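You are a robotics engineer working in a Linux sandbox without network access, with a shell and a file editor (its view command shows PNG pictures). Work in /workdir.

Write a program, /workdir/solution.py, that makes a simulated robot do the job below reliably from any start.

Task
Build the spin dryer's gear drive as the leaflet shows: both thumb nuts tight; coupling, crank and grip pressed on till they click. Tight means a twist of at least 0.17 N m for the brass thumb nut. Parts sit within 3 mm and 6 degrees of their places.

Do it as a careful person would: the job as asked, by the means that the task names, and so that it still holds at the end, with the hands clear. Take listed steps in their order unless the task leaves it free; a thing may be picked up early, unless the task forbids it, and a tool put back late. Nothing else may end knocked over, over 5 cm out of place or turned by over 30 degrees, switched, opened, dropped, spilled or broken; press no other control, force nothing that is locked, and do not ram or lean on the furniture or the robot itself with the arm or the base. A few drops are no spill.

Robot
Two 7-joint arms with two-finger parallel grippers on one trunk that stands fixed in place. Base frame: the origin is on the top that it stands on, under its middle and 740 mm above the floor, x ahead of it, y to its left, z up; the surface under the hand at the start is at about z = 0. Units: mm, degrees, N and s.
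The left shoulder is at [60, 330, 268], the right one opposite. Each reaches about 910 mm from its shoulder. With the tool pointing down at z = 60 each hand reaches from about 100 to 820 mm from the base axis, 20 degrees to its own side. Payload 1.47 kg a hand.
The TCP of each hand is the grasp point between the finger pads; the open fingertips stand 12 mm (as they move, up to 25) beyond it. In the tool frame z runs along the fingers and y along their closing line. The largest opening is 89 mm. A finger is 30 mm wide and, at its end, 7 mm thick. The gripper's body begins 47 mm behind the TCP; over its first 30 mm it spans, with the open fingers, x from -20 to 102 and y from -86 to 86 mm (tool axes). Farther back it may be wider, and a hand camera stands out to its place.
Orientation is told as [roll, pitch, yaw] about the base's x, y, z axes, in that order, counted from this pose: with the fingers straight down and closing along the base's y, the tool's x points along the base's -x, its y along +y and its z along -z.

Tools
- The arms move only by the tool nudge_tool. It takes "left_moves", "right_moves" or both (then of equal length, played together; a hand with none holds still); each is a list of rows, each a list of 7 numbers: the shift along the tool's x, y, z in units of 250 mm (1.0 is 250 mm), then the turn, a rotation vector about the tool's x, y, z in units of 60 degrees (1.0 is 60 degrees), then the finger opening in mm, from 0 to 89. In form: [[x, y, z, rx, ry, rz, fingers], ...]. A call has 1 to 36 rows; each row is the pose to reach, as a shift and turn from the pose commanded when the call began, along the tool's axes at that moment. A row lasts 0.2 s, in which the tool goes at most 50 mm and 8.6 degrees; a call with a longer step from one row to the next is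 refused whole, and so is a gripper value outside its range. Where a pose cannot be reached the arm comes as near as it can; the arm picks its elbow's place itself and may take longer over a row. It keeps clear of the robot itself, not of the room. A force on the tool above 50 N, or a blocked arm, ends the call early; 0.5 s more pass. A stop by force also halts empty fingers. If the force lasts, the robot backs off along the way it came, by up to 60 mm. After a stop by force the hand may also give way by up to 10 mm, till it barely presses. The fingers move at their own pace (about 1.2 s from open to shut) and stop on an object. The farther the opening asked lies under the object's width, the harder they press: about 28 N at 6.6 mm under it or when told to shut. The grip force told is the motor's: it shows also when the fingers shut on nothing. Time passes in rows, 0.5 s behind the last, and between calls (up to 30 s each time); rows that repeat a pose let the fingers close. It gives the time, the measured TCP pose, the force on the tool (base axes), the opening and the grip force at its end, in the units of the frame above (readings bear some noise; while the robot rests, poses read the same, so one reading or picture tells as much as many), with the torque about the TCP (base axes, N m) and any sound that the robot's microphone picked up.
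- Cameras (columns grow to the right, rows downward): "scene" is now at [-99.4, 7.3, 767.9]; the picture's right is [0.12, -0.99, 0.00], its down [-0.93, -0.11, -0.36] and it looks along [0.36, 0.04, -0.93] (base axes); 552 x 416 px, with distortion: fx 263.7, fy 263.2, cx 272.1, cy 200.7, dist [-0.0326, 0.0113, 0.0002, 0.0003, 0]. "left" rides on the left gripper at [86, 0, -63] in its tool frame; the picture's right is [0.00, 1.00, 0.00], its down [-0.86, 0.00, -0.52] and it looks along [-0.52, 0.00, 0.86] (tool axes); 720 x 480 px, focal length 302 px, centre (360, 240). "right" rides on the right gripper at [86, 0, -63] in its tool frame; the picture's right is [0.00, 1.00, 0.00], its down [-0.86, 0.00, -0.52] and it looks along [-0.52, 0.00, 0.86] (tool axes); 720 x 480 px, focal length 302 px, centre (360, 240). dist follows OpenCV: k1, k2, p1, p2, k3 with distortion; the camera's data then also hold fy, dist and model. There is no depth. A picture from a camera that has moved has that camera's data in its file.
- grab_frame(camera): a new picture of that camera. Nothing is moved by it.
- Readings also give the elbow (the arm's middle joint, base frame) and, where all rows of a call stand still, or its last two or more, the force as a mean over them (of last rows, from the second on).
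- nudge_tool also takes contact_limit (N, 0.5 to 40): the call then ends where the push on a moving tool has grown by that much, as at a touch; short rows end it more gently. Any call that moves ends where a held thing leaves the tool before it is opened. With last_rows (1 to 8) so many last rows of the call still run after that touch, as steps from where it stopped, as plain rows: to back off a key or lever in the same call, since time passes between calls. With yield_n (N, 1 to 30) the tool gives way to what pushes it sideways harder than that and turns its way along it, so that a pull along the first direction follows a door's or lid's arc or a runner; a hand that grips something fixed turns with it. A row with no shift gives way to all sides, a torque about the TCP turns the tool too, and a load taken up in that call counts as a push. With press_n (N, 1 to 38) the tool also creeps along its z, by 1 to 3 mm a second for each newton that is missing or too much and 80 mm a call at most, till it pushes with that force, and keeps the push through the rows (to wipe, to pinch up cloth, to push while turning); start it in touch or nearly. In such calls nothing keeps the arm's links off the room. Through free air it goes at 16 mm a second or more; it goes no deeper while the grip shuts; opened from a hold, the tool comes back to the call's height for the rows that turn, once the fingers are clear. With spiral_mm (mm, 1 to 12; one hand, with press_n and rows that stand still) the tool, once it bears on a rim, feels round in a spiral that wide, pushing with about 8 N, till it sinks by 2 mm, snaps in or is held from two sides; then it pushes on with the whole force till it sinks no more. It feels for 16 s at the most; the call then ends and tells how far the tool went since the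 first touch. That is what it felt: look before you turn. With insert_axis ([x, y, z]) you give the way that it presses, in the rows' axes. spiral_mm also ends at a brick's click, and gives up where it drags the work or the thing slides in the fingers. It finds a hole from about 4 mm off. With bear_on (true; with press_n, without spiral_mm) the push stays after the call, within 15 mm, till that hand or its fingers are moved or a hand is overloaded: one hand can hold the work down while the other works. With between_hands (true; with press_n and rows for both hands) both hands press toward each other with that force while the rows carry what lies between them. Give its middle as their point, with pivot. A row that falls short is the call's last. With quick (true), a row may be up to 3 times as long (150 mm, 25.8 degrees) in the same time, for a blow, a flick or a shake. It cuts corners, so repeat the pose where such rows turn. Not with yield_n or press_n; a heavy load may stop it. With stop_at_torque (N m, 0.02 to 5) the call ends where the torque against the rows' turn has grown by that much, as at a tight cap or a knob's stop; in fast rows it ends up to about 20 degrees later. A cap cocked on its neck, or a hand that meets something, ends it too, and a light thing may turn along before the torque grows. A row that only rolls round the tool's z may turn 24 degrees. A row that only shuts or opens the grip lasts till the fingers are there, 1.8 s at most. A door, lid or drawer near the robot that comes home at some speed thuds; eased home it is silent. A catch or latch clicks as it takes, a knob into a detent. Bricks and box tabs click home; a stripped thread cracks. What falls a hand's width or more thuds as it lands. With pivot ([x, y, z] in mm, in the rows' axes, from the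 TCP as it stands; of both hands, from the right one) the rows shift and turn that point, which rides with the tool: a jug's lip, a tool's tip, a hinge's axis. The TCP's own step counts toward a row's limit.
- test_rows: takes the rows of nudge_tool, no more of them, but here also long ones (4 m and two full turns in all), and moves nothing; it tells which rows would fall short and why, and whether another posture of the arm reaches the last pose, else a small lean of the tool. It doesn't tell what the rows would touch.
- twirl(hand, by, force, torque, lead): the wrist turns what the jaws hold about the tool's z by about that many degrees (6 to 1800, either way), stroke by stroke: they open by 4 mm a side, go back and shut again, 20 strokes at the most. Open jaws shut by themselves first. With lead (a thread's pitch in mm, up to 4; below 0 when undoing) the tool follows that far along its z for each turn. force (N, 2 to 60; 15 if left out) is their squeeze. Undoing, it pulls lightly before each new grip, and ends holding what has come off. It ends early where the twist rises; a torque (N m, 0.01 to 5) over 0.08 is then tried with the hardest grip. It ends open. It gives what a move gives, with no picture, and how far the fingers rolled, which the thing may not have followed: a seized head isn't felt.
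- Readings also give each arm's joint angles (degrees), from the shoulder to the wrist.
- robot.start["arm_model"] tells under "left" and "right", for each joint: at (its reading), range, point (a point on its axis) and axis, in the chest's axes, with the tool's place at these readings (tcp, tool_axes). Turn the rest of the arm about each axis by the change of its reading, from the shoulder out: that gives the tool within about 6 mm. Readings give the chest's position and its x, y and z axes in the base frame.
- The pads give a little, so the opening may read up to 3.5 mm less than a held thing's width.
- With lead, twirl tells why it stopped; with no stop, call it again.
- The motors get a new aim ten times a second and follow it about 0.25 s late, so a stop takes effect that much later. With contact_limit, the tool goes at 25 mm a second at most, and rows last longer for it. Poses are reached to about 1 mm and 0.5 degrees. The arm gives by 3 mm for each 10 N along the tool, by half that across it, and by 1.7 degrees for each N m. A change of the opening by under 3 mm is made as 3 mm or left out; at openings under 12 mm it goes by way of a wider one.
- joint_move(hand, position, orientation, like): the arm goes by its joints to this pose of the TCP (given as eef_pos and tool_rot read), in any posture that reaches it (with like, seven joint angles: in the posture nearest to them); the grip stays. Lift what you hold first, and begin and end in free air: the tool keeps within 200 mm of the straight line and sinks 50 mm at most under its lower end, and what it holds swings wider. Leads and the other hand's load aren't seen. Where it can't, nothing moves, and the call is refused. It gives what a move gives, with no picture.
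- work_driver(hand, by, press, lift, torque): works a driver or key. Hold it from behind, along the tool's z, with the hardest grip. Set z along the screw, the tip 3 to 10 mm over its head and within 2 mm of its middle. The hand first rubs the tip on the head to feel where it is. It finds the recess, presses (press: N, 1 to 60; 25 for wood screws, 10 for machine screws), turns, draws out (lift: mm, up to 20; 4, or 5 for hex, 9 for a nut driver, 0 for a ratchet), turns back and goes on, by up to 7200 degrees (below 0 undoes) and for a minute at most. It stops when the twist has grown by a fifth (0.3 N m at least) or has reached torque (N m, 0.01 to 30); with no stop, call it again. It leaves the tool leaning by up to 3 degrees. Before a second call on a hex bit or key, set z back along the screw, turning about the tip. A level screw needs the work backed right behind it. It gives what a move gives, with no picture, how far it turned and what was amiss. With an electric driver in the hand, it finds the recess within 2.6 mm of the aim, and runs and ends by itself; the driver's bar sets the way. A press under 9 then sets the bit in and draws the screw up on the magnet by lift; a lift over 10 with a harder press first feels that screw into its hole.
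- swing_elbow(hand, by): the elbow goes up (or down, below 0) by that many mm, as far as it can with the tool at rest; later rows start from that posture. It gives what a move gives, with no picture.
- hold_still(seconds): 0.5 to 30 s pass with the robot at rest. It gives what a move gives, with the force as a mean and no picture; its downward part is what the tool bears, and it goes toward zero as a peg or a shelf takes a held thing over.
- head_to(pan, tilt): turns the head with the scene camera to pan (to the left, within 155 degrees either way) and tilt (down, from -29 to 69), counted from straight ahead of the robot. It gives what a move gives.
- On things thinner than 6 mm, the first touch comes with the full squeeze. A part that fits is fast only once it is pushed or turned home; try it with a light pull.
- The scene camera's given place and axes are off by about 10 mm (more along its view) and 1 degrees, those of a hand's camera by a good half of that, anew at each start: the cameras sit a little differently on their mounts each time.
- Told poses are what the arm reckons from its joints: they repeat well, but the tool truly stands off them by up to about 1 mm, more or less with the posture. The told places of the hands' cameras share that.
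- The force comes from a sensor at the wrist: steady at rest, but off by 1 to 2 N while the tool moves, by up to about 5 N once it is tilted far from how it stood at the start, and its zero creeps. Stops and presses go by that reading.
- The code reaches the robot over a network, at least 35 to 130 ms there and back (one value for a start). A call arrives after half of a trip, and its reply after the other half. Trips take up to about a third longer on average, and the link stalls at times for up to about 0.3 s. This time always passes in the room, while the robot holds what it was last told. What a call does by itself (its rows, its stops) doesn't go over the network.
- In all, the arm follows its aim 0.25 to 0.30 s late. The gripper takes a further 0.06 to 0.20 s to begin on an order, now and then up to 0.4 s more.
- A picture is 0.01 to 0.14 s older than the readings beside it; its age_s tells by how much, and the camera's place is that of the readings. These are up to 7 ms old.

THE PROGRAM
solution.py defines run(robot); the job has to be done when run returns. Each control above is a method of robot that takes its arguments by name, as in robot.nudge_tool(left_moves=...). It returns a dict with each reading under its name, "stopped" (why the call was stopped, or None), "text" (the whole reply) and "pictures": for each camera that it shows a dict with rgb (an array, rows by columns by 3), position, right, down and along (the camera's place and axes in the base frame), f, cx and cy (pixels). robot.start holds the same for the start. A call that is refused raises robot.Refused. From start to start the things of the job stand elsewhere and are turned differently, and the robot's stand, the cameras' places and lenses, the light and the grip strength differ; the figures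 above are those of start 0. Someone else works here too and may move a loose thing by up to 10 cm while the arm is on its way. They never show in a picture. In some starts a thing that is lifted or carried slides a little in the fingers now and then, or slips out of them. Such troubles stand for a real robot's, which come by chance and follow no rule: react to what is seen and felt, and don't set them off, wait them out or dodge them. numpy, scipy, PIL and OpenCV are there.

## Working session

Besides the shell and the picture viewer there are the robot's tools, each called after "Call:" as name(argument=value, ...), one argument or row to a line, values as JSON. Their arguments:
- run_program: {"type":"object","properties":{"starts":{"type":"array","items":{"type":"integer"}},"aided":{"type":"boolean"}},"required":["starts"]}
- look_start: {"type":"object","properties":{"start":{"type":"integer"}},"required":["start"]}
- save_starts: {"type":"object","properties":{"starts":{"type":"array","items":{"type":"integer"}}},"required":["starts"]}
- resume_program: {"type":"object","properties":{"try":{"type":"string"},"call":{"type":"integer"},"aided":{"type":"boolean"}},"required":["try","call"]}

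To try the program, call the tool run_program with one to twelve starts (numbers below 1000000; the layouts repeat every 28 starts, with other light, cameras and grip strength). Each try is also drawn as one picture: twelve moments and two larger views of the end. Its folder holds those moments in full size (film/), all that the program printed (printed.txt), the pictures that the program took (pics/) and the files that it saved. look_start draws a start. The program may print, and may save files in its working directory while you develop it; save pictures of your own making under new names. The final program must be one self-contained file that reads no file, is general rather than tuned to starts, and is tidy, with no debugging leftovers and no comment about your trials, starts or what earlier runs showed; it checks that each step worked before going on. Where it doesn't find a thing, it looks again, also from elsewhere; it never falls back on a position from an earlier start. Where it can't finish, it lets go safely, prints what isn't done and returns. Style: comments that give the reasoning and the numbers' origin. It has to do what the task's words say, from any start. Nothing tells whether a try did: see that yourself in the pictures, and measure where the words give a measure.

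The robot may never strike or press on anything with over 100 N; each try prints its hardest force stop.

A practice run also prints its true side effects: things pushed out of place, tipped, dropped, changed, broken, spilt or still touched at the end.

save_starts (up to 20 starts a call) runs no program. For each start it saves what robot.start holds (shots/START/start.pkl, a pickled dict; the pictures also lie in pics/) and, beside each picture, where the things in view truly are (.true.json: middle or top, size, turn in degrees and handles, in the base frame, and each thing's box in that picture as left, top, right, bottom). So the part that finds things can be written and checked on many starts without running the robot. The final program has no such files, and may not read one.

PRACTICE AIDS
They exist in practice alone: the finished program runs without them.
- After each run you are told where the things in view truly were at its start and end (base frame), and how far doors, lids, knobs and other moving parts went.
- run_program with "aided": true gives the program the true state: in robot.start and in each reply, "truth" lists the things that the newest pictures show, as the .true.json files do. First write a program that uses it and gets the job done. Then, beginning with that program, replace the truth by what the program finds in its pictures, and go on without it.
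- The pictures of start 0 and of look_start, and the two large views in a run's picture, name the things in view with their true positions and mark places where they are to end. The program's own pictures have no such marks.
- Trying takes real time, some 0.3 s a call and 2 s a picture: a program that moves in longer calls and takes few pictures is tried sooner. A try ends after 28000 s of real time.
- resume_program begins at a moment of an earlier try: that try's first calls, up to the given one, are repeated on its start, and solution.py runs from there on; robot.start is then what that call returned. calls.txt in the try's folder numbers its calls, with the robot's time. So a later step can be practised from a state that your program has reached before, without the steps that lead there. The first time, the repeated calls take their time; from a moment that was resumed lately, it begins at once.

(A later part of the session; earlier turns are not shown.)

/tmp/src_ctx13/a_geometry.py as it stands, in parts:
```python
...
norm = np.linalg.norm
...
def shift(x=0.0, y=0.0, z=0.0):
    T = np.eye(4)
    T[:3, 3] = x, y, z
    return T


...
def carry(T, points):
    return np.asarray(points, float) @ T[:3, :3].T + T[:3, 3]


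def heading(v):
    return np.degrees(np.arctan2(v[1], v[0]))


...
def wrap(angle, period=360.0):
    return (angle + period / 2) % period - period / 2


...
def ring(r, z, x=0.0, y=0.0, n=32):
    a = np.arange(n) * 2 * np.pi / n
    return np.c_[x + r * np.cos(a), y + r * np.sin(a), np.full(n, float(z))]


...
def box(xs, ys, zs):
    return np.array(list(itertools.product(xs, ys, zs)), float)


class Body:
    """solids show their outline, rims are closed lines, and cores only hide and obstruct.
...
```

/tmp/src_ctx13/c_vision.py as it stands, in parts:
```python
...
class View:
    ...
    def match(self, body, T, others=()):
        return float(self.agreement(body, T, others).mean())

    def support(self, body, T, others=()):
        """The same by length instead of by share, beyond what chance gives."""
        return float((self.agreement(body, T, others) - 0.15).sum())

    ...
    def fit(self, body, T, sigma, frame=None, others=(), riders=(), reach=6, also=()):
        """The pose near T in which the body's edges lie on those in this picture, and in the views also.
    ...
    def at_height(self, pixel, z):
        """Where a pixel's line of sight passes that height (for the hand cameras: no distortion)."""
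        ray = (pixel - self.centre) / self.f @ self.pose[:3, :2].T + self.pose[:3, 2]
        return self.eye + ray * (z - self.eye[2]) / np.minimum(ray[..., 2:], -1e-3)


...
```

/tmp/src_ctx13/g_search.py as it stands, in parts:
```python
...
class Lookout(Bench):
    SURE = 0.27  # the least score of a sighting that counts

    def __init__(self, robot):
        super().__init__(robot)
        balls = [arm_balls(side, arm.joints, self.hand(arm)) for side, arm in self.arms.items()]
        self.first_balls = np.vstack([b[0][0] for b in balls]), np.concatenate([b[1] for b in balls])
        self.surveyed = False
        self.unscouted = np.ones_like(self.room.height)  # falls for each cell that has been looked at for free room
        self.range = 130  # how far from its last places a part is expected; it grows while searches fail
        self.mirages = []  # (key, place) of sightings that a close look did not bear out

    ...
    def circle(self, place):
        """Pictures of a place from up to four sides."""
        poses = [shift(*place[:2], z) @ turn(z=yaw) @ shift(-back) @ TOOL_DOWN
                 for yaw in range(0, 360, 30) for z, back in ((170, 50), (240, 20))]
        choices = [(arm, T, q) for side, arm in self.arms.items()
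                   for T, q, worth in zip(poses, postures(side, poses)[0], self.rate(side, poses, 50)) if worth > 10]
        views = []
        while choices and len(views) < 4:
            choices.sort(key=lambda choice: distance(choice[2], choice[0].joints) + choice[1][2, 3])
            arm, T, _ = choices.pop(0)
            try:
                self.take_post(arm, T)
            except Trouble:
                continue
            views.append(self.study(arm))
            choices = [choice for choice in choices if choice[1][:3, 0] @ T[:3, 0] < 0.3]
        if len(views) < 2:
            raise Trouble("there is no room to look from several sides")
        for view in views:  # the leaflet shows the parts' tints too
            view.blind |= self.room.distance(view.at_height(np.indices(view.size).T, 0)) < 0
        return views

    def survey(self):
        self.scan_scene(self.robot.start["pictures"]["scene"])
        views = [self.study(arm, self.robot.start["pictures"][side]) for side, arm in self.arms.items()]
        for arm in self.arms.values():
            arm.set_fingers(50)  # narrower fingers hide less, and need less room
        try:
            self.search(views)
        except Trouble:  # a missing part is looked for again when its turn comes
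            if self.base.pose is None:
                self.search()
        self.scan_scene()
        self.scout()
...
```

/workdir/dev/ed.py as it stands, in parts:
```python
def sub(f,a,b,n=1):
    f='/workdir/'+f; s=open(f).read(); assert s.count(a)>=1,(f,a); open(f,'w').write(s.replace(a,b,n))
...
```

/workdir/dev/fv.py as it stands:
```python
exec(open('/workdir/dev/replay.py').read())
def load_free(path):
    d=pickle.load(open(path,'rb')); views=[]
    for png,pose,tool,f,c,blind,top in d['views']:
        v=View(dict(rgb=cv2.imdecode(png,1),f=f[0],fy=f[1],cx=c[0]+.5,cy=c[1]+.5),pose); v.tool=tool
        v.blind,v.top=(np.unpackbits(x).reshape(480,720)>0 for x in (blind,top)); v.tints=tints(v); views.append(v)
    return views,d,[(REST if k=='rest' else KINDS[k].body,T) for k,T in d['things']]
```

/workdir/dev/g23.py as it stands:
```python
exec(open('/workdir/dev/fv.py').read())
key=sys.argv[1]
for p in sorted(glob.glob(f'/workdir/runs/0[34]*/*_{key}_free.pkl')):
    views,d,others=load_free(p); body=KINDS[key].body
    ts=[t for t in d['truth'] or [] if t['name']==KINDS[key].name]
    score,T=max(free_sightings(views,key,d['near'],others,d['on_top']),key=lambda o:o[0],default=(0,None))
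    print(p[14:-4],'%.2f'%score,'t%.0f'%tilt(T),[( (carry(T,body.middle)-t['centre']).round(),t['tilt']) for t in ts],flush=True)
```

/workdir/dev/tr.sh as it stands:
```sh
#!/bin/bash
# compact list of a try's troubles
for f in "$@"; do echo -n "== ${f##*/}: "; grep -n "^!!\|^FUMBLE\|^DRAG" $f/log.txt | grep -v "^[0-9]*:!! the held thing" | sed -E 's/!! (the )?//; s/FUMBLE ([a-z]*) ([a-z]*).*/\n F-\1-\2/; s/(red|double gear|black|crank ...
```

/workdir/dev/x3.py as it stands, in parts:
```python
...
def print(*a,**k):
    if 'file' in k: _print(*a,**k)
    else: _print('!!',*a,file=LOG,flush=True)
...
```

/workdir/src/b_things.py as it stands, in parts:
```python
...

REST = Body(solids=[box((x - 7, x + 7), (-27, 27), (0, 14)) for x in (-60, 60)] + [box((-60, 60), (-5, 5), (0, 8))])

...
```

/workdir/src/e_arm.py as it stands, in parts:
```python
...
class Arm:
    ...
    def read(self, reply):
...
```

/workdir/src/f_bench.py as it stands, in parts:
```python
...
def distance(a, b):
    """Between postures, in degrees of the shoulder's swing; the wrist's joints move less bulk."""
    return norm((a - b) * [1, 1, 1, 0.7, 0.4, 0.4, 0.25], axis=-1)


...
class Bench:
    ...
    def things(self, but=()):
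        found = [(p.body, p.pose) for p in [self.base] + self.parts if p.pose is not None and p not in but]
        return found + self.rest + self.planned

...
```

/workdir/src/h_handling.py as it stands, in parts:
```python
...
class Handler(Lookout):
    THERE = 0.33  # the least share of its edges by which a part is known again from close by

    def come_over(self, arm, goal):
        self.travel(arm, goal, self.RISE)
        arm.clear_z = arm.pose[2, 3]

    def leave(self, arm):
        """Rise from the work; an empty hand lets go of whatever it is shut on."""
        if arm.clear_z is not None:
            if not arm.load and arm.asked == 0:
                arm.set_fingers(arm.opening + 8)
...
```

```bash
cd /workdir && cat > /tmp/e1.py <<'EOF'
exec(open('dev/ed.py').read())
sub('src/b_things.py','REST = Body(solids=[box((x - 7, x + 7), (-27, 27), (0, 14)) for x in (-60, 60)] + [box((-60, 60), (-5, 5), (0, 8))])',
 'REST = Body(solids=[box((x - 5, x + 5), (-25, 25), (0, 14)) for x in (-60, 65)] + [box((-60, 65), (-4, 4), (0, 3))])  # the bridge\'s')
EOF
python3 /tmp/e1.py; cat dev/replay.py | head -40
cat > dev/g24.py <<'EOF'
exec(open('/workdir/dev/fv.py').read())
import time
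for p in sorted(glob.glob('/workdir/runs/04[0-9]*/*_free.pkl')):
    views,d,others=load_free(p)
    rest=[T for b,T in others if b is REST]
    if not rest or norm((rest[0][:3,3]-d['near'])[:2])>250: continue
    T=rest[0]; others=[o for o in others if o[0] is not REST]
    t0=time.time()
    fits=[views[0].fit(REST,shift(*o)@T,[5,5,0,0,0,8],others=others,reach=15,also=views[1:]) for o in [(0,0,0),*ring(12,0,n=6),*ring(24,0,n=12)]]
    U=max(fits,key=lambda U:sum(v.support(REST,U,others) for v in views))
    ts=[t for t in d['truth'] or [] if 'rest' in t['name']]
    print(p[14:-4],'dist %.0f'%norm((T[:3,3]-d['near'])[:2]),'moved',(U-T)[:2,3].round(1),'%.1f'%wrap(heading(U[:,0])-heading(T[:,0])),'m',[round(v.match(REST,U,others),2) for v in views],'sup %.0f'%sum(v.support(REST,U,others) for v in views),'err',[(carry(U,REST.middle)-t['centre'])[:2].round(1) for t in ts],'%.0fs'%(time.time()-t0),flush=True)
EOF
python3 dev/g24.py
```

```text
# offline: rebuild the room from a try's pictures (first n calls) 
exec(open('/workdir/dev/dv.py').read())
os.chdir('/tmp'); exec(open('/workdir/dev/x_common.py').read()); os.chdir('/workdir')
def rebuild(folder,n=10**9):
    tp=tape('/workdir/runs/'+folder)[:n]
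    class R:
        class Refused(Exception): pass
        start=_unpack(tp[0][1])
    b=Fitter(R); b.scan_scene(R.start['pictures']['scene'])
    for s,a in b.arms.items(): b.room.learn(b.study(a,R.start['pictures'][s]))
    for name,r in tp[1:]:
        r=_unpack(r)
        if isinstance(r,str): continue
        if name=='grab_frame':
            (c,p),=r['pictures'].items()
            if c=='scene': b.scan_scene(p)
            else: b.room.learn(b.study(b.arms[c],p))
        else:
            for a in b.arms.values(): a.read(r)
    b.chart(); return b
def roommap(b,out='dev/v.png'):
    H=np.max([z*(plan<0) for z,plan in b.room.slabs],axis=0)
    im=cv2.applyColorMap(np.uint8(H*0.9),cv2.COLORMAP_JET)[...,::-1].copy(); im[b.room.inside(b.room.walls,b.room.cells)<0]//=2
    for body,T in b.things()+STAND:
        P=carry(T,body.points); P=P[P[:,2]<330]; im[b.room.index(P)]=255
    Image.fromarray(cv2.resize(im[::-1,::-1],None,fx=2,fy=2,interpolation=0)).save(out)
040_start131/044_pinion_free dist 160 moved [12.8 10.1] -0.2 m [0.09, 0.22, 0.43, 0.25] sup 63 err [array([10.9, 11.8])] 1s
040_start131/200_bridge_free dist 224 moved [-0.  -0.1] 0.1 m [0.46, 0.45, 0.28, 0.42] sup 199 err [array([ 1.2, -0.5])] 2s
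040_start131/296_bridge_free dist 229 moved [-3.2  1.7] -0.1 m [0.48, 0.46, 0.51, 0.67] sup 268 err [array([-2. ,  1.2])] 2s
040_start131/335_bridge_free dist 229 moved [-3.  2.] -0.0 m [0.47, 0.16, 0.45, 0.68] sup 235 err [array([-1.8,  1.5])] 2s
040_start131/473_bridge_free dist 229 moved [-1.6 -0.4] -0.1 m [0.2, 0.75, 0.44, 0.45] sup 280 err [array([-0.3, -0.8])] 2s
040_start131/556_bridge_free dist 229 moved [-1.7  1.2] 0.1 m [0.58, 0.16, 0.46, 0.3] sup 201 err [array([-0.5,  0.8])] 2s
040_start131/674_nut_free dist 141 moved [-0.7 -0.6] -0.2 m [0.16, 0.46, 0.67, 0.14] sup 291 err [array([ 0.5, -1.1])] 2s
040_start131/789_coupling_free dist 180 moved [-0.4 -0. ] -0.2 m [0.2, 0.44, 0.75, 0.29] sup 330 err [array([ 0.9, -0.5])] 2s
040_start132/232_bridge_free dist 231 moved [-0.5 -0.1] 0.1 m [0.51, 0.79, 0.15, 0.4] sup 262 err [array([-0.9,  0.9])] 2s
040_start132/289_nut_free dist 202 moved [1.4 0.1] -0.1 m [0.63, 0.35] sup 165 err [array([1.1, 1.1])] 1s
040_start132/591_grip_free dist 144 moved [-0.1  0.5] -0.0 m [0.53, 0.56, 0.36] sup 221 err [array([-0.5,  1.5])] 2s
040_start132/638_grip_free dist 144 moved [ 1.1 -0.4] 0.0 m [0.51, 0.42, 0.42] sup 214 err [array([0.7, 0.6])] 1s
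040_start133/144_white_free dist 240 moved [-0.3 -1.4] -0.0 m [0.63, 0.48, 0.16, 0.63] sup 63 err [array([ 0.8, -1.4])] 1s
040_start133/311_bridge_free dist 176 moved [-2.4 14.2] 5.0 m [0.23, 0.18, 0.19] sup 31 err [array([-55.7,  40.4])] 1s
040_start133/373_nut_free dist 139 moved [9.6 1.6] -1.6 m [0.14, 0.12, 0.16, 0.14] sup -12 err [array([-43.9,  27.8])] 2s
040_start133/425_nut_free dist 139 moved [-11.9 -20.9] 2.6 m [0.12, 0.12, 0.17, 0.17] sup -11 err [array([-65.2,   5.3])] 2s
040_start133/520_nut_free dist 242 moved [23.3 18.5] -1.6 m [0.18, 0.16, 0.17] sup 8 err [array([-30.2,  44.7])] 1s
040_start134/051_pinion_free dist 57 moved [0.8 1. ] 0.3 m [0.42, 0.55, 0.59, 0.3] sup 86 err [array([-0.9,  0.9])] 1s
040_start134/1019_spacer_free dist 184 moved [ 2.9 -0.6] 0.2 m [0.77, 0.31, 0.16, 0.12] sup 47 err [array([ 1.3, -0.7])] 1s
040_start134/315_spacer_free dist 249 moved [0.2 1.6] 0.2 m [0.4, 0.67, 0.74, 0.0] sup 101 err [array([-1.5,  1.4])] 1s
040_start134/323_spacer_free dist 130 moved [0.9 1. ] 0.5 m [0.6, 0.56, 0.19, 0.68] sup 101 err [array([-0.7,  0.9])] 1s
040_start134/331_spacer_free dist 188 moved [0.7 0.5] -0.1 m [0.48, 0.49, 0.29, 0.51] sup 87 err [array([-1. ,  0.4])] 1s
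040_start134/339_spacer_free dist 249 moved [0.6 1.3] 0.3 m [0.73, 0.66, 0.4, 0.0] sup 99 err [array([-1.1,  1.2])] 1s
040_start134/410_spacer_free dist 188 moved [ 2.5 -0.4] -0.1 m [0.68, 0.35, 0.23, 0.16] sup 51 err [array([ 0.8, -0.6])] 1s
040_start134/432_spacer_free dist 249 moved [ 0.8 -0.6] -0.0 m [0.52, 0.0, 0.39, 0.28] sup 35 err [array([-0.9, -0.8])] 1s
040_start134/550_spacer_free dist 188 moved [0.4 0.9] 0.0 m [0.37, 0.22, 0.2] sup 28 err [array([-1.3,  0.7])] 1s
040_start134/558_spacer_free dist 249 moved [ 2.6 -0. ] 0.3 m [0.69, 0.39, 0.13, 0.17] sup 31 err [array([ 0.9, -0.2])] 1s
040_start134/623_spacer_free dist 188 moved [-1.3 -1.8] -1.0 m [0.17, 0.15, 0.23, 0.6] sup 49 err [array([-3. , -1.9])] 1s
040_start134/631_spacer_free dist 249 moved [ 1.5 -1.2] -0.2 m [0.6, 0.0, 0.39, 0.23] sup 37 err [array([-0.2, -1.3])] 1s
040_start134/705_spacer_free dist 188 moved [ 2.7 -0.6] 0.1 m [0.14, 0.65, 0.3, 0.17] sup 42 err [array([ 1.1, -0.7])] 1s
040_start134/719_spacer_free dist 249 moved [-9.7 -0.7] -2.3 m [0.3, 0.0, 0.26, 0.3] sup 40 err [array([-11.5,  -0.8])] 1s
040_start134/847_spacer_free dist 188 moved [ 2.5 -0.3] 0.1 m [0.47, 0.72, 0.31] sup 72 err [array([ 0.8, -0.5])] 1s
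040_start134/855_spacer_free dist 249 moved [ 1.1 -0.8] -0.1 m [0.0, 0.56, 0.24, 0.44] sup 39 err [array([-0.6, -0.9])] 1s
040_start134/881_spacer_free dist 184 moved [ 2.6 -0.5] -0.1 m [0.11, 0.7, 0.34, 0.17] sup 44 err [array([ 0.9, -0.6])] 1s
040_start134/912_spacer_free dist 249 moved [ 2.4 -0.4] 0.2 m [0.28, 0.67, 0.42, 0.08] sup 36 err [array([ 0.7, -0.5])] 1s
040_start135/161_pinion_free dist 135 moved [-0.8  2.6] -0.3 m [0.66, 0.47] sup 50 err [array([-0.3, -0. ])] 1s
040_start135/459_bridge_free dist 161 moved [-9.1  2.7] 4.2 m [0.33, 0.44, 0.16] sup 129 err [array([-0.9,  1.3])] 1s
040_start135/468_bridge_free dist 0 moved [-8.3  1.5] 3.2 m [0.62, 0.2, 0.53, 0.39] sup 299 err [array([-0.1,  0.1])] 2s
040_start135/517_bridge_free dist 161 moved [-7.9  1. ] 3.2 m [0.48, 0.27, 0.31, 0.49] sup 268 err [array([ 0.3, -0.4])] 2s
040_start135/532_bridge_free dist 0 moved [-8.4 -0.3] 3.0 m [0.39, 0.52, 0.24] sup 180 err [array([-0.2, -1.6])] 1s
040_start135/599_bridge_free dist 161 moved [-8.   1.2] 3.2 m [0.38, 0.22, 0.47, 0.45] sup 260 err [array([ 0.2, -0.2])] 2s
040_start135/617_bridge_free dist 0 moved [-8.4  0.4] 3.0 m [0.36, 0.61, 0.3] sup 212 err [array([-0.2, -0.9])] 1s
040_start135/756_bridge_free dist 161 moved [-7.8  0.7] 3.2 m [0.36, 0.46, 0.35, 0.29] sup 234 err [array([ 0.4, -0.7])] 2s
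040_start135/767_bridge_free dist 0 moved [-7.3  0.9] 3.2 m [0.45, 0.49, 0.59, 0.19] sup 293 err [array([ 0.8, -0.5])] 2s
040_start136/372_bridge_free dist 102 moved [ 4.5 -3. ] -0.4 m [0.43, 0.56, 0.52] sup 299 err [array([0.8, 0.1])] 2s
040_start136/493_nut_free dist 219 moved [ 3.9 -2.9] -0.6 m [0.33, 0.51, 0.51, 0.38] sup 208 err [array([0.2, 0.2])] 2s
040_start137/223_bridge_free dist 102 moved [-1.1  3.1] 0.1 m [0.26, 0.39, 0.17, 0.25] sup 131 err [array([-2.2,  0.7])] 2s
040_start137/373_nut_free dist 225 moved [0.2 3.2] 0.1 m [0.58, 0.55, 0.21, 0.36] sup 231 err [array([-0.8,  0.8])] 1s
040_start137/400_nut_free dist 225 moved [-0.8  3.1] -0.0 m [0.46, 0.51, 0.41, 0.44] sup 246 err [array([-1.8,  0.7])] 2s
040_start137/415_nut_free dist 55 moved [0.3 2.3] 0.1 m [0.34, 0.54, 0.35, 0.57] sup 298 err [array([-0.7, -0.1])] 2s
040_start137/467_nut_free dist 55 moved [-0.1  2.5] -0.0 m [0.33, 0.51, 0.45, 0.54] sup 306 err [array([-1.2,  0.1])] 2s
040_start137/475_nut_free dist 225 moved [1.2 2.6] -0.2 m [0.34, 0.62, 0.48, 0.68] sup 268 err [array([0.2, 0.2])] 2s
040_start137/515_nut_free dist 55 moved [1.5 2.3] 0.4 m [0.57, 0.25, 0.65, 0.62] sup 426 err [array([ 0.5, -0.1])] 2s
040_start137/524_nut_free dist 225 moved [0.1 3.1] 0.0 m [0.17, 0.56, 0.58, 0.41] sup 243 err [array([-0.9,  0.7])] 1s
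040_start137/592_nut_free dist 55 moved [1.5 2.4] -0.0 m [0.26, 0.52, 0.56, 0.62] sup 375 err [array([0.5, 0. ])] 2s
040_start137/679_nut_free dist 55 moved [0.3 2.3] 0.1 m [0.59, 0.32, 0.54, 0.38] sup 307 err [array([-0.7, -0.1])] 2s
040_start137/780_nut_free dist 55 moved [1.7 2.4] 0.1 m [0.25, 0.55, 0.55, 0.7] sup 396 err [array([ 0.7, -0. ])] 2s
040_start137/823_nut_free dist 55 moved [0.3 2.7] -0.0 m [0.68, 0.31, 0.62, 0.35] sup 367 err [array([-0.8,  0.3])] 2s
040_start157/1070_grip_free dist 245 moved [0.7 1. ] 0.0 m [0.52, 0.38, 0.0] sup 142 err [array([0.5, 1. ])] 1s
040_start157/1174_grip_free dist 245 moved [0.8 0.3] -0.0 m [0.56, 0.31, 0.0] sup 138 err [array([0.6, 0.3])] 1s
040_start157/1200_grip_free dist 242 moved [-0.5 -0.3] 0.1 m [0.13, 0.37, 0.33, 0.44] sup 144 err [array([-0.6, -0.3])] 2s
040_start157/1216_grip_free dist 245 moved [1.1 0.7] 0.0 m [0.55, 0.32, 0.0] sup 138 err [array([0.9, 0.7])] 1s
040_start157/1279_grip_free dist 242 moved [6.6 2.6] -0.1 m [0.0, 0.49, 0.42] sup 118 err [array([6.4, 2.6])] 1s
040_start157/1296_grip_free dist 245 moved [0.4 0.4] -0.4 m [0.52, 0.43, 0.26, 0.55] sup 189 err [array([0.2, 0.4])] 1s
040_start157/1368_grip_free dist 199 moved [-1.8 -1. ] -0.1 m [0.77, 0.19, 0.25, 0.31] sup 243 err [array([-2., -1.])] 2s
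040_start157/1433_grip_free dist 201 moved [-1.9 -0.9] -0.0 m [0.78, 0.16, 0.28, 0.31] sup 232 err [array([-2.1, -0.9])] 2s
040_start157/1453_grip_free dist 240 moved [-0.5 -0.4] 0.0 m [0.42, 0.27, 0.37, 0.47] sup 178 err [array([-0.7, -0.4])] 1s
040_start157/1486_grip_free dist 209 moved [-0.8 -0.9] 1.0 m [0.28, 0.63, 0.37, 0.15] sup 204 err [array([-1. , -0.9])] 2s
040_start157/1546_grip_free dist 209 moved [-2.8 -1.8] -0.6 m [0.71, 0.33, 0.22] sup 89 err [array([-3. , -1.9])] 1s
040_start157/1581_grip_free dist 210 moved [-0.   0.2] 0.1 m [0.47, 0.49, 0.55, 0.58] sup 280 err [array([-0.2,  0.2])] 2s
040_start157/1591_grip_free dist 240 moved [-0.4 -0.5] -0.0 m [0.47, 0.41, 0.32, 0.34] sup 182 err [array([-0.6, -0.5])] 2s
040_start157/1647_grip_free dist 210 moved [-0.2  0.3] 0.2 m [0.43, 0.48, 0.64, 0.57] sup 277 err [array([-0.4,  0.3])] 2s
040_start157/1657_grip_free dist 240 moved [-0.5 -0.3] -0.0 m [0.47, 0.41, 0.26, 0.43] sup 184 err [array([-0.7, -0.3])] 2s
040_start157/184_spacer_free dist 236 moved [3.3 0.1] 0.0 m [0.74, 0.66, 0.39] sup 78 err [array([0.3, 0. ])] 1s
040_start157/199_spacer_free dist 216 moved [ 2.7 -0.5] 0.3 m [0.49, 0.56, 0.6] sup 54 err [array([-0.3, -0.6])] 1s
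040_start157/360_bridge_free dist 175 moved [0.6 0.2] -0.1 m [0.54, 0.25, 0.56, 0.36] sup 297 err [array([0.4, 0.2])] 2s
040_start157/591_nut_free dist 73 moved [0.3 0.4] 0.0 m [0.55, 0.56, 0.55, 0.58] sup 434 err [array([0.1, 0.4])] 2s
040_start157/779_grip_free dist 245 moved [0.1 0.5] 0.1 m [0.49, 0.51, 0.29, 0.57] sup 200 err [array([-0.1,  0.5])] 1s
040_start157/788_grip_free dist 201 moved [0.6 0.3] -0.0 m [0.51, 0.44, 0.41, 0.51] sup 274 err [array([0.4, 0.3])] 2s
040_start157/873_grip_free dist 245 moved [0.2 0.6] -0.4 m [0.5, 0.49, 0.24, 0.57] sup 189 err [array([0. , 0.6])] 1s
040_start157/882_grip_free dist 201 moved [0.4 0.3] -0.2 m [0.47, 0.47, 0.41, 0.53] sup 282 err [array([0.2, 0.3])] 2s
040_start157/932_grip_free dist 245 moved [0.2 0.5] -0.5 m [0.49, 0.52, 0.24, 0.56] sup 191 err [array([0. , 0.5])] 1s
040_start157/941_grip_free dist 201 moved [0.7 0.4] -0.2 m [0.5, 0.46, 0.4, 0.54] sup 287 err [array([0.5, 0.3])] 2s
040_start157/984_grip_free dist 245 moved [0.1 0.4] -0.4 m [0.49, 0.53, 0.26, 0.55] sup 192 err [array([-0.1,  0.4])] 1s
041_start159/200_bridge_free dist 0 moved [1.1 1.8] -3.8 m [0.23, 0.32, 0.31, 0.2] sup 125 err [array([ 9.5, 11.8])] 2s
041_start159/442_crank_free dist 200 moved [-10.7 -10.3] 2.0 m [0.49, 0.55] sup 140 err [array([-2.1, -0.2])] 1s
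043_start171/134_white_free dist 170 moved [28.6 -1.3] 0.5 m [0.34, 0.23, 0.15] sup 55 err [array([27.7, -1.3])] 1s
043_start171/374_nut_free dist 114 moved [-0.4 -1. ] 0.0 m [0.39, 0.43, 0.55] sup 240 err [array([-1. , -0.5])] 1s
043_start171/401_nut_free dist 51 moved [-0.8 -0.8] 0.5 m [0.45, 0.47, 0.65, 0.25] sup 322 err [array([-1.3, -0.3])] 2s
043_start179/463_grip_free dist 194 moved [-0.7 -1.4] -0.2 m [0.61, 0.54, 0.47] sup 236 err [array([-1.3, -0.5])] 1s
044_start183/206_bridge_free dist 0 moved [2.4 0.6] 2.4 m [0.6, 0.69, 0.13] sup 258 err [array([-0.4,  1.4])] 1s
044_start183/256_bridge_free dist 20 moved [20.9 -0.1] 2.7 m [0.63, 0.54, 0.22] sup 267 err [array([0.1, 0.6])] 1s
044_start183/375_bridge_free dist 51 moved [22.5 -0.7] 2.5 m [0.35, 0.43, 0.69, 0.29] sup 313 err [array([0.7, 0.1])] 2s
044_start193/473_grip_free dist 100 moved [-0.5  0.8] -0.5 m [0.31, 0.37, 0.56, 0.55] sup 339 err [array([-0.1,  0. ])] 2s
044_start194/236_bridge_free dist 217 moved [-0.6 -1. ] 0.2 m [0.56, 0.42, 0.3] sup 146 err [array([-0.6, -1.4])] 1s
044_start194/262_bridge_free dist 245 moved [-1.  -0.7] 0.3 m [0.18, 0.42, 0.3] sup 106 err [array([-1. , -1.1])] 1s
044_start194/276_bridge_free dist 0 moved [0.4 0.2] -0.2 m [0.47, 0.33, 0.72, 0.34] sup 331 err [array([ 0.3, -0.2])] 2s
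044_start194/532_crank_free dist 205 moved [1.5 0.9] -0.2 m [0.28, 0.47, 0.31, 0.4] sup 222 err [array([1.4, 0.4])] 2s
```

```bash
cd /workdir && cat > /tmp/e2.py <<'EOF'
exec(open('dev/ed.py').read())
sub('src/g_search.py','''            view.blind |= self.room.distance(view.at_height(np.indices(view.size).T, 0)) < 0
        return views
''','''            view.blind |= self.room.distance(view.at_height(np.indices(view.size).T, 0)) < 0
        self.regard_rest(views)
        return views

    def regard_rest(self, views):
        """Measure the bridge's rest anew if these pictures show it, for a falling part can push it aside."""
        others = [thing for thing in self.things() if thing[0] is not REST]
        for _, T in self.rest:
            fits = [views[0].fit(REST, shift(*offset) @ T, [5, 5, 0, 0, 0, 8], others=others, reach=15, also=views[1:])
                    for offset in [(0, 0, 0), *ring(12, 0, n=6), *ring(24, 0, n=12)]]
            T = max(fits, key=lambda U: sum(view.support(REST, U, others) for view in views))
            if np.mean([view.match(REST, T, others) for view in views]) > self.THERE:
                self.rest = [(REST, T)]
''')
sub('src/g_search.py','''    SURE = 0.27  # the least score of a sighting that counts
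''','''    SURE = 0.27  # the least score of a sighting that counts
    THERE = 0.33  # the least share of its edges by which a thing is known again from close by
''')
sub('src/h_handling.py','''    THERE = 0.33  # the least share of its edges by which a part is known again from close by

''','')
EOF
python3 /tmp/e2.py; cat dev/dv.py | head -20; dev/build.sh dev/x_common.py dev/x3.py; time python3 dev/g23.py bridge 2>&1 | sed 's/array//g' | cut -c1-100
```

```text
# offline helpers: loads the source modules into one namespace
import glob,pickle,time,sys,os,json
from PIL import Image
for _f in sorted(glob.glob('/workdir/src/[a-y]_*.py')): exec(compile(open(_f).read(),_f,'exec'))
exec(open('/workdir/dev/draw.py').read())
np.set_printoptions(precision=2,suppress=True,linewidth=170)
def toolpose(last,h):
    T=shift(*last[h+'_eef_pos']);T[:3,:3]=Rotation.from_euler('xyz',last[h+'_tool_rot'],degrees=True).as_matrix();return T@TOOL_DOWN
Still running in the background as job /tmp/bash_jobs.1000/f9537ab84424 (pid 14915).
```

```bash
cd /workdir && cat /tmp/bash_jobs.1000/f9537ab84424/stdout | tail -40; dev/tr.sh runs/044* | cut -c1-160
```

```text
# offline helpers: loads the source modules into one namespace
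import glob,pickle,time,sys,os,json
from PIL import Image
for _f in sorted(glob.glob('/workdir/src/[a-y]_*.py')): exec(compile(open(_f).read(),_f,'exec'))
exec(open('/workdir/dev/draw.py').read())
np.set_printoptions(precision=2,suppress=True,linewidth=170)
def toolpose(last,h):
    T=shift(*last[h+'_eef_pos']);T[:3,:3]=Rotation.from_euler('xyz',last[h+'_tool_rot'],degrees=True).as_matrix();return T@TOOL_DOWN
== 044_start183: 260:bridge slipped;280:bridge otherwise;292:fingers missed the bridge plate;309:fingers missed the bridge plate;323:bridge gone;376:fingers mis
== 044_start184: 
== 044_start185: 482:right arm stop the held thing left the tool;483:coupling slipped;540:coupling otherwise;570:left arm stop the held thing left the tool;571:
== 044_start186: 337:nut slipped;363:nut slipped;845:crank grip otherwise;
== 044_start187: 532:right arm finds no free way;
== 044_start188: 323:nut gone;744:crank grip otherwise;
== 044_start189: 51:right arm stop the held thing left the tool;52:pinion slipped;211:right arm stop the held thing left the tool;212:spacer slipped;232:no hand
== 044_start190: 182:right arm finds no free way;185:right arm finds no free way;188:right arm finds no free way;191:right arm finds no free way;194:right arm f
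== 044_start191: 418:DRAG crank;525:crank slipped;555:right arm stop the held thing left the tool;556:crank slipped;
== 044_start192: 
== 044_start193: 182:yellow won't go on;515:crank slipped;598:right arm stop the held thing left the tool;599:crank grip slipped;
== 044_start194: 110:white slipped;237:yellow gone;303:right hand stop the held thing left the tool;305:bridge slipped;322:DRAG bridge;345:DRAG bridge;350:bridg
```

```bash
cd /workdir && grep -v "^#" runs/044_start194/log.txt | cut -c1-190 | sed -n '/TAKE bridge/,$p' | grep -v "^  base\|^  held\|^  insert\|^  load" | head -90
```

```text
TAKE bridge right [ 0.   0.  26.6] lean 0 rate 14.0 cpu 76
  seen bridge [ 330.2 -443.5   14. ] y-78.1 t0.0 d [ 2.9 -0.5] m0.68 TRUTH d[ 0.2 -0.5 -0.5] y-78.0 t0 z[14.0, 21.0]
  seen bridge [ 330.4 -443.    14. ] y-78.0 t0.0 d [0.2 0.5] m0.70 TRUTH d[ 0.4  0.  -0.5] y-78.0 t0 z[14.0, 21.0]
MOUNT bridge spin 0 rate 19.6
!! the right hand did not get there: stopped in row 13 (right hand): the held thing left the tool; the commanded pose is now the measured one
!! the silver bridge plate slipped out of the fingers
CIRCLE [ 410. -242.  152.]
  FREE bridge 0.75 [ 417.6 -237.2    4.2] y-82.5 t15.2 on base [-4.  52.6  4.1] y0.0 t15.2 TRUTH d[ 0.5  0.9 -1.4] y-83.0 t20 z[0.0, 17.0] 13s
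DRAG bridge
  seen bridge [ 418.3 -237.2    4.2] y-82.4 t15.2 d [0.6 0. ] m0.65 TRUTH d[ 1.2  0.9 -1.4] y-83.0 t20 z[0.0, 17.0]
CIRCLE [ 449. -229.   12.]
  FREE bridge 0.71 [ 428.9 -232.7   10. ] y-82.0 t170.3 on base [-7.  64.4  9.8] y0.5 t170.3 TRUTH d[-0.5  1.4  2.5] y-82.0 t0 z[0.0, 7.0] 9s
DRAG bridge
  seen bridge None d [0. 0.] m0.18 TRUTH d[-0.5  1.4  2.5] y-82.0 t0 z[0.0, 7.0]
!! the silver bridge plate is not where it was
CIRCLE [ 331. -443.   14.]
  FREE bridge 0.13 [ 371.4 -245.8   52.7] y-84.3 t23.0 on base [-1.5  5.7 52.5] y-1.7 t23.0 TRUTH d[-57.3 -11.6  51.9] y-82.0 t0 z[0.0, 7.0] 4s
SEARCH
  found base[ 366. -248.] bridge[ 433. -236.] nut[ 452. -437.] nut[ 458. -369.] coupling[ 533. -509.] crank[ 155. -570.]t90 grip[ 265. -377.]t90
TAKE bridge right [ 0.   0.  26.6] lean 0 rate 11.7 cpu 141
  seen bridge [ 429.9 -232.3    0. ] y-82.1 t0.0 d [-2.6  3.8] m0.70 TRUTH d[-0.1  1.7 -0.5] y-82.0 t0 z[0.0, 7.0]
!! the right hand did not get there: stopped in row 20 (right hand): the force on the tool changed by as much as was asked; the commanded pose now lies on the row's line, as far along as the
TAKE bridge right [ 5.8  0.  36.6] lean 55 rate 2.3 cpu 152
  seen bridge [ 429.9 -232.5    0. ] y-82.0 t0.0 d [-0.1 -0.2] m0.59 TRUTH d[-0.1  1.5 -0.5] y-82.0 t0 z[0.0, 7.0]
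!! the right hand did not get there: stopped in row 18 (right hand): the force on the tool changed by as much as was asked; the commanded pose now lies on the row's line, as far along as the
TAKE bridge right [-5.8  0.  36.6] lean 55 rate 1.3 cpu 163
  seen bridge [ 430.1 -233.9    0. ] y-82.0 t0.0 d [ 0.3 -1.4] m0.67 TRUTH d[ 0.1  0.1 -0.5] y-82.0 t0 z[0.0, 7.0]
  seen bridge [ 429.9 -234.     0. ] y-82.0 t0.0 d [-0.3 -0.1] m0.63 TRUTH d[-0.1  0.  -0.5] y-82.0 t0 z[0.0, 7.0]
!! the fingers missed the silver bridge plate
TAKE bridge left [-5.8  0.  36.6] lean 55 rate 0.7 cpu 175
  seen bridge [ 429.9 -233.2    0. ] y-82.1 t0.0 d [0.  0.8] m0.90 TRUTH d[-0.1  0.8 -0.5] y-82.0 t0 z[0.0, 7.0]
  seen bridge [ 429.3 -233.8    0. ] y-82.0 t0.0 d [-0.6 -0.7] m0.25 TRUTH d[-0.7  0.2 -0.5] y-82.0 t0 z[0.0, 7.0]
!! the fingers missed the silver bridge plate
DRAG bridge
  seen bridge [ 430.1 -233.3    0. ] y-81.8 t0.0 d [0.8 0.6] m0.45 TRUTH d[ 0.1  0.7 -0.5] y-82.0 t0 z[0.0, 7.0]
CIRCLE [ 460. -226.    6.]
  FREE bridge 0.69 [ 462.9 -219.5    0. ] y-81.3 t0.0 on base [-15.7  99.9  -0.1] y1.2 t0.0 TRUTH d[-0.1  1.5 -0.5] y-81.0 t0 z[0.0, 7.0] 10s
TAKE bridge right [ 0.   0.  26.6] lean 0 rate 15.8 cpu 211
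  seen bridge [ 463.2 -219.2    0. ] y-81.3 t0.0 d [0.3 0.3] m0.73 TRUTH d[ 0.2  1.8 -0.5] y-81.0 t0 z[0.0, 7.0]
  seen bridge [ 463.2 -219.7    0. ] y-81.3 t0.0 d [ 0.  -0.5] m0.68 TRUTH d[ 0.2  1.3 -0.5] y-81.0 t0 z[0.0, 7.0]
MOUNT bridge spin 0 rate 19.4
  gap 1.0 side [0.4 0.1]
  INSPECT bridge [0.  0.4 3.2] y-0.0 t0.0 m0.83 TRUTH d[0.4 1.6 2.3] y-83.0 t0 z[45.0, 52.0]
TAKE nut right [ 0.   0.  28.4] lean 0 rate 15.5 cpu 221
  seen nut [ 453.3 -439.2    0. ] y1.5 t0.0 d [ 1.4 -1.9] m0.78 TRUTH d[-0.7 -0.2 -0.5] y89.0 t0 z[0.0, 13.0]
  seen nut [ 453.9 -439.2    0. ] y2.0 t0.0 d [ 0.6 -0. ] m0.63 TRUTH d[-0.1 -0.2 -0.5] y89.0 t0 z[0.0, 13.0]
MOUNT nut spin 315 rate 13.3
  gap 6.0 side [ 1.1 -0.5]
  INSPECT nut [-0.1 -0.2  5.7] y-45.4 t0.0 m0.76 TRUTH d[0.2 1.6 0.2] y-41.0 t0 z[58.0, 71.0]
SCREW
  INSPECT nut [0.  0.1 6.4] y-45.1 t0.0 m0.78 TRUTH d[0.2 2.  0.9] y-41.0 t0 z[58.0, 71.0]
  INSPECT nut [-0.1  0.2  6. ] y-45.0 t0.0 m0.69 TRUTH d[0.3 1.7 0.5] y-41.0 t0 z[58.0, 71.0]
  INSPECT nut [-0.4 -0.3  1.2] y-45.1 t0.0 m0.67 TRUTH d[-1.4  2.   0.7] y-41.0 t0 z[52.0, 65.0]
TAKE nut right [ 0.   0.  28.4] lean 0 rate 15.2 cpu 226
  seen nut [ 459.9 -371.5    0. ] y-0.2 t0.0 d [ 1.8 -2.1] m0.76 TRUTH d[-0.1 -0.5 -0.5] y49.0 t0 z[0.0, 13.0]
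  seen nut [ 460.2 -371.3    0. ] y0.5 t0.0 d [0.3 0.2] m0.63 TRUTH d[ 0.2 -0.3 -0.5] y49.0 t0 z[0.0, 13.0]
MOUNT nut spin 150 rate 14.8
  gap 6.2 side [-0.4  0. ]
  INSPECT nut [ 0.2 -0.1  5.9] y150.1 t0.0 m0.74 TRUTH d[ 1.  -0.6  0.4] y114.0 t0 z[58.0, 71.0]
SCREW
  INSPECT nut [ 0.2 -0.1  5.8] y150.1 t0.0 m0.75 TRUTH d[ 1.  -0.7  0.2] y114.0 t0 z[58.0, 71.0]
  INSPECT nut [ 0.1 -0.1  5.8] y150.5 t0.0 m0.64 TRUTH d[ 0.7 -0.4  0.2] y114.0 t0 z[58.0, 71.0]
  INSPECT nut [0.  0.4 0.7] y150.4 t0.0 m0.74 TRUTH d[1.3 0.2 1.1] y109.0 t0 z[52.0, 65.0]
TAKE coupling right [ 0.   0.  28.5] lean 0 rate 21.6 cpu 231
  seen coupling [ 530.7 -510.3    0. ] y4.7 t0.0 d [-2.3 -1.3] m0.63 TRUTH d[-0.3 -0.3  0. ] y-114.0 t0 z[0.0, 16.0]
  seen coupling [ 531.5 -510.2    0. ] y7.4 t0.0 d [0.7 0.1] m0.47 TRUTH d[ 0.5 -0.2  0. ] y-114.0 t0 z[0.0, 16.0]
MOUNT coupling spin 225 rate 23.0
  gap 7.7 side [0.1 0.2]
TAKE crank right [ 21.  -18.8   5.4] lean 90 rate 19.0 cpu 238
  seen crank [ 156.6 -570.3   12. ] y41.3 t90.0 d [ 2. -0.] m0.59 TRUTH d[-0.1 -1.2 -0.5] y-139.0 t90 z[-4.0, 26.0]
  seen crank [ 156.  -570.8   12. ] y40.9 t90.0 d [-0.6 -0.4] m0.60 TRUTH d[-0.4 -1.7 -0.5] y-139.0 t90 z[-4.0, 26.0]
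!! the grey crank slipped out of the fingers
CIRCLE [ 161. -559.   87.]
  FREE crank 0.52 [ 160.4 -573.5   12. ] y47.8 t90.0 on base [ 295.9 -246.4   12.2] y130.3 t90.0 TRUTH d[-0.1 -0.5 -0.5] y-132.0 t90 z[-4.0, 26.0] 6s
TAKE crank right [ 21.  -18.8   5.4] lean 90 rate 20.4 cpu 249
  seen crank [ 160.2 -574.2   12. ] y48.0 t90.0 d [-0.2 -0.8] m0.59 TRUTH d[-0.4 -1.2 -0.5] y-132.0 t90 z[-4.0, 26.0]
  seen crank [ 159.9 -574.1   12. ] y48.2 t90.0 d [-0.3  0.1] m0.57 TRUTH d[-0.8 -1.1 -0.5] y-132.0 t90 z[-4.0, 26.0]
SETDOWN crank right
TAKE crank right [ 59.9 -21.5  40.1] lean 55 rate 25.7 cpu 252
  seen crank [ 473.4 -433.5   12. ] y-143.8 t90.0 d [ 0.  -0.5] m0.42 TRUTH d[ 0.2  0.3 -0.5] y36.0 t90 z[-4.0, 26.0]
  seen crank [ 473.5 -430.1   12. ] y-142.7 t90.0 d [0.1 3.4] m0.44 TRUTH d[ 0.9  3.5 -0.5] y36.0 t90 z[-4.0, 26.0]
SETDOWN crank right
TAKE crank right [ 0.   0.  28.4] lean 0 rate 24.2 cpu 256
  seen crank [ 576.  -480.7    0. ] y-106.2 t0.0 d [-2.9  1.8] m0.60 TRUTH d[ 1.   1.5 -0.3] y74.0 t0 z[0.0, 38.0]
  seen crank [ 576.1 -481.1    0. ] y-106.0 t0.0 d [ 0.  -0.4] m0.56 TRUTH d[ 1.1  1.1 -0.3] y74.0 t0 z[0.0, 38.0]
MOUNT crank spin 176 rate 24.6
  gap 1.4 side [-0.2  0.3]
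  INSPECT crank [-0.7 -0.3  4. ] y178.1 t6.1 m0.50 TRUTH d[ 0.3 -2.5  1.6] y-85.0 t7 z[68.0, 115.0]
PRESS crank
  INSPECT crank [-1.   0.1  4.6] y177.7 t5.8 m0.62 TRUTH d[ 0.8 -1.9  2.3] y-85.0 t7 z[68.0, 115.0]
```

```bash
cd /workdir && grep -v "^#" runs/044_start194/log.txt | cut -c1-170 | tail -8; for r in runs/04[34]*; do echo $r $(grep -v "^#" $r/log.txt | grep -A3 "^AIM" | grep "  crank" | tr '\n' ' '); done | cut -c1-200; cat /tmp/bash_jobs.1000/f9537ab84424/stdout | tail -n +9
```

```text
  load [ 0.1  0.1 40.8] [-0.  0. -0.] m0.80 TRUTH d[-0.1 -0.2 -0.6] y-100.0 t6 z[116.0, 156.0]
  base [ 365.  -246.3   -0.1] y-82.5 t0.0 m0.58 pinion:2(0.06) white:-6(0.00) yellow:2(0.17)
  crank [-0.3  0.   0. ] y177.2 t5.5 m0.46
  insert to z 121.1
  gap 3.5 side [ 1.8 -2.1]
AIM
  base [ 364.5 -246.    -0.1] y-82.5 t0.0 m0.62 pinion:2(0.04) white:-6(0.00) yellow:2(0.12)
  crank [-0.3  0.   0. ] y177.9 t4.2 m0.51
runs/043_start171 crank [-0.1 -0. 0. ] y179.2 t3.9 m0.38
runs/043_start172 crank [-0.5 0. 0. ] y174.3 t4.7 m0.55 crank [-0.8 0. 0. ] y-180.0 t5.4 m0.65
runs/043_start173 crank [-0.3 -0. 0. ] y-178.0 t4.2 m0.55
runs/043_start174 crank [-0.2 -0. 0. ] y179.6 t1.4 m0.70
runs/043_start175 crank [-0.5 -0. 0. ] y-178.6 t1.2 m0.72
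runs/043_start176 crank [0.2 0. 0. ] y-176.5 t2.5 m0.62 crank [ 0.2 -0. 0. ] y-179.5 t1.9 m0.74
runs/043_start177 crank [-0.4 -0. 0. ] y-176.4 t4.5 m0.69 crank [-0.4 0. 0. ] y-178.4 t4.8 m0.82
runs/043_start178 crank [-1. 0.1 0. ] y175.1 t6.4 m0.59 crank [-0.6 0. 0. ] y179.4 t5.4 m0.59
runs/043_start179 crank [-0.4 0. 0. ] y178.2 t4.5 m0.61
runs/043_start180 crank [-0.2 -0. 0. ] y174.9 t4.2 m0.67 crank [-0.2 0. 0. ] y178.5 t3.9 m0.67
runs/043_start181 crank [-0.3 -0. 0. ] y-171.3 t4.7 m0.52 crank [-0.7 0. 0. ] y-179.0 t5.5 m0.67
runs/043_start182
runs/044_start183
runs/044_start184 crank [ 0.4 -0. 0. ] y177.7 t3.0 m0.80
runs/044_start185 crank [-0. -0. 0.] y-177.8 t0.7 m0.81
runs/044_start186 crank [-0.4 -0. 0. ] y-174.8 t1.0 m0.76 crank [-0.4 0. 0. ] y-179.0 t0.8 m0.62
runs/044_start187 crank [ 0. -0. 0.] y179.1 t3.6 m0.73
runs/044_start188 crank [-0.6 -0. 0. ] y-175.9 t5.0 m0.55 crank [-0.3 0. 0. ] y179.2 t4.7 m0.51
runs/044_start189
runs/044_start190
runs/044_start191 crank [-0.2 -0. 0. ] y-176.2 t5.1 m0.73 crank [-0.3 0. 0. ] y-177.2 t4.2 m0.56
runs/044_start192 crank [-0.8 -0. 0. ] y-179.3 t6.5 m0.59
runs/044_start193 crank [-0.3 0. 0. ] y177.8 t4.7 m0.64
runs/044_start194 crank [-0.3 0. 0. ] y177.9 t4.2 m0.51
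```

```bash
cd /workdir && ls runs/044_start192 | grep -v "^[0-9]"; cat runs/044_start192/printed.txt | cut -c1-400; grep -v "^#" runs/044_start192/log.txt | cut -c1-170 | sed -n '/MOUNT crank/,$p'
```

```text
calls.txt
film
film.png
log.txt
pics
printed.txt
solution.py
tape.pkl
done: 10 troubles 0 cpu 118
MOUNT crank spin 199 rate 25.0
  load [-0.8 -0.1 29. ] [ 0. -0.  0.] m0.42 TRUTH d[-0.1 -0.5 -0.8] y-82.0 t0 z[96.0, 135.0]
  base [220.4 -59.7  -0. ] y-100.6 t0.0 m0.57 pinion:-2(0.69) white:-2(0.01) yellow:19(0.30)
  insert to z 102.9
  gap 0.9 side [0.4 0.8]
TAKE grip right [ 0.  19.3 40.4] lean 62 rate 25.6 cpu 109
  seen grip [358.5 177.7  10.9] y-107.8 t90.0 d [-1.5 -2.3] m0.78 TRUTH d[-0.6  0.5 -0.1] y-105.0 t89 z[-3.0, 25.0]
  seen grip [358.8 177.1  10.9] y-108.7 t90.0 d [ 0.4 -0.6] m0.69 TRUTH d[-0.1  0.2 -0.1] y-105.0 t89 z[-3.0, 25.0]
  held [-25.9  -0.1  35.7] m0.59 TRUTH d[ 17.3  -5.9 -75.1] y-105.0 t89 z[73.0, 100.0]
SETDOWN grip right
  load [-26.   -0.1  35.8] [ 0.  0. -0.] m0.57 TRUTH d[-0.8 -0.4  0.7] y-178.0 t2 z[18.0, 57.0]
TAKE grip right [ 0.   0.  40.5] lean 0 rate 25.6 cpu 112
  seen grip [300.3 240.2   0. ] y109.8 t0.0 d [0.3 0.2] m0.95 TRUTH d[-0.7  0.2 -0.1] y-178.0 t0 z[0.0, 38.0]
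  seen grip [300.2 240.3   0. ] y110.8 t0.0 d [-0.1  0.1] m0.96 TRUTH d[-0.8  0.3 -0.1] y-178.0 t0 z[0.0, 38.0]
  held [-0.1  0.  41.2] m0.91 TRUTH d[ -0.6   0.5 -81.1] y-178.0 t0 z[81.0, 119.0]
MOUNT grip spin 285 rate 25.5
  load [-0.1  0.  41.4] [ 0. -0. -0.] m0.89 TRUTH d[ 0.   0.7 -0.5] y76.0 t0 z[124.0, 162.0]
  base [220.1 -60.   -0.1] y-100.6 t0.0 m0.52 pinion:-6(0.77) white:-2(0.00) yellow:19(0.21)
  crank [-0.5 -0.   0. ] y-177.1 t4.0 m0.31
  insert to z 123.4
  gap 1.6 side [0.9 0. ]
AIM
  base [220.  -59.7  -0.1] y-100.7 t0.0 m0.51 pinion:-5(0.82) white:-2(0.00) yellow:19(0.15)
  crank [-0.8 -0.   0. ] y-179.3 t6.5 m0.59
```

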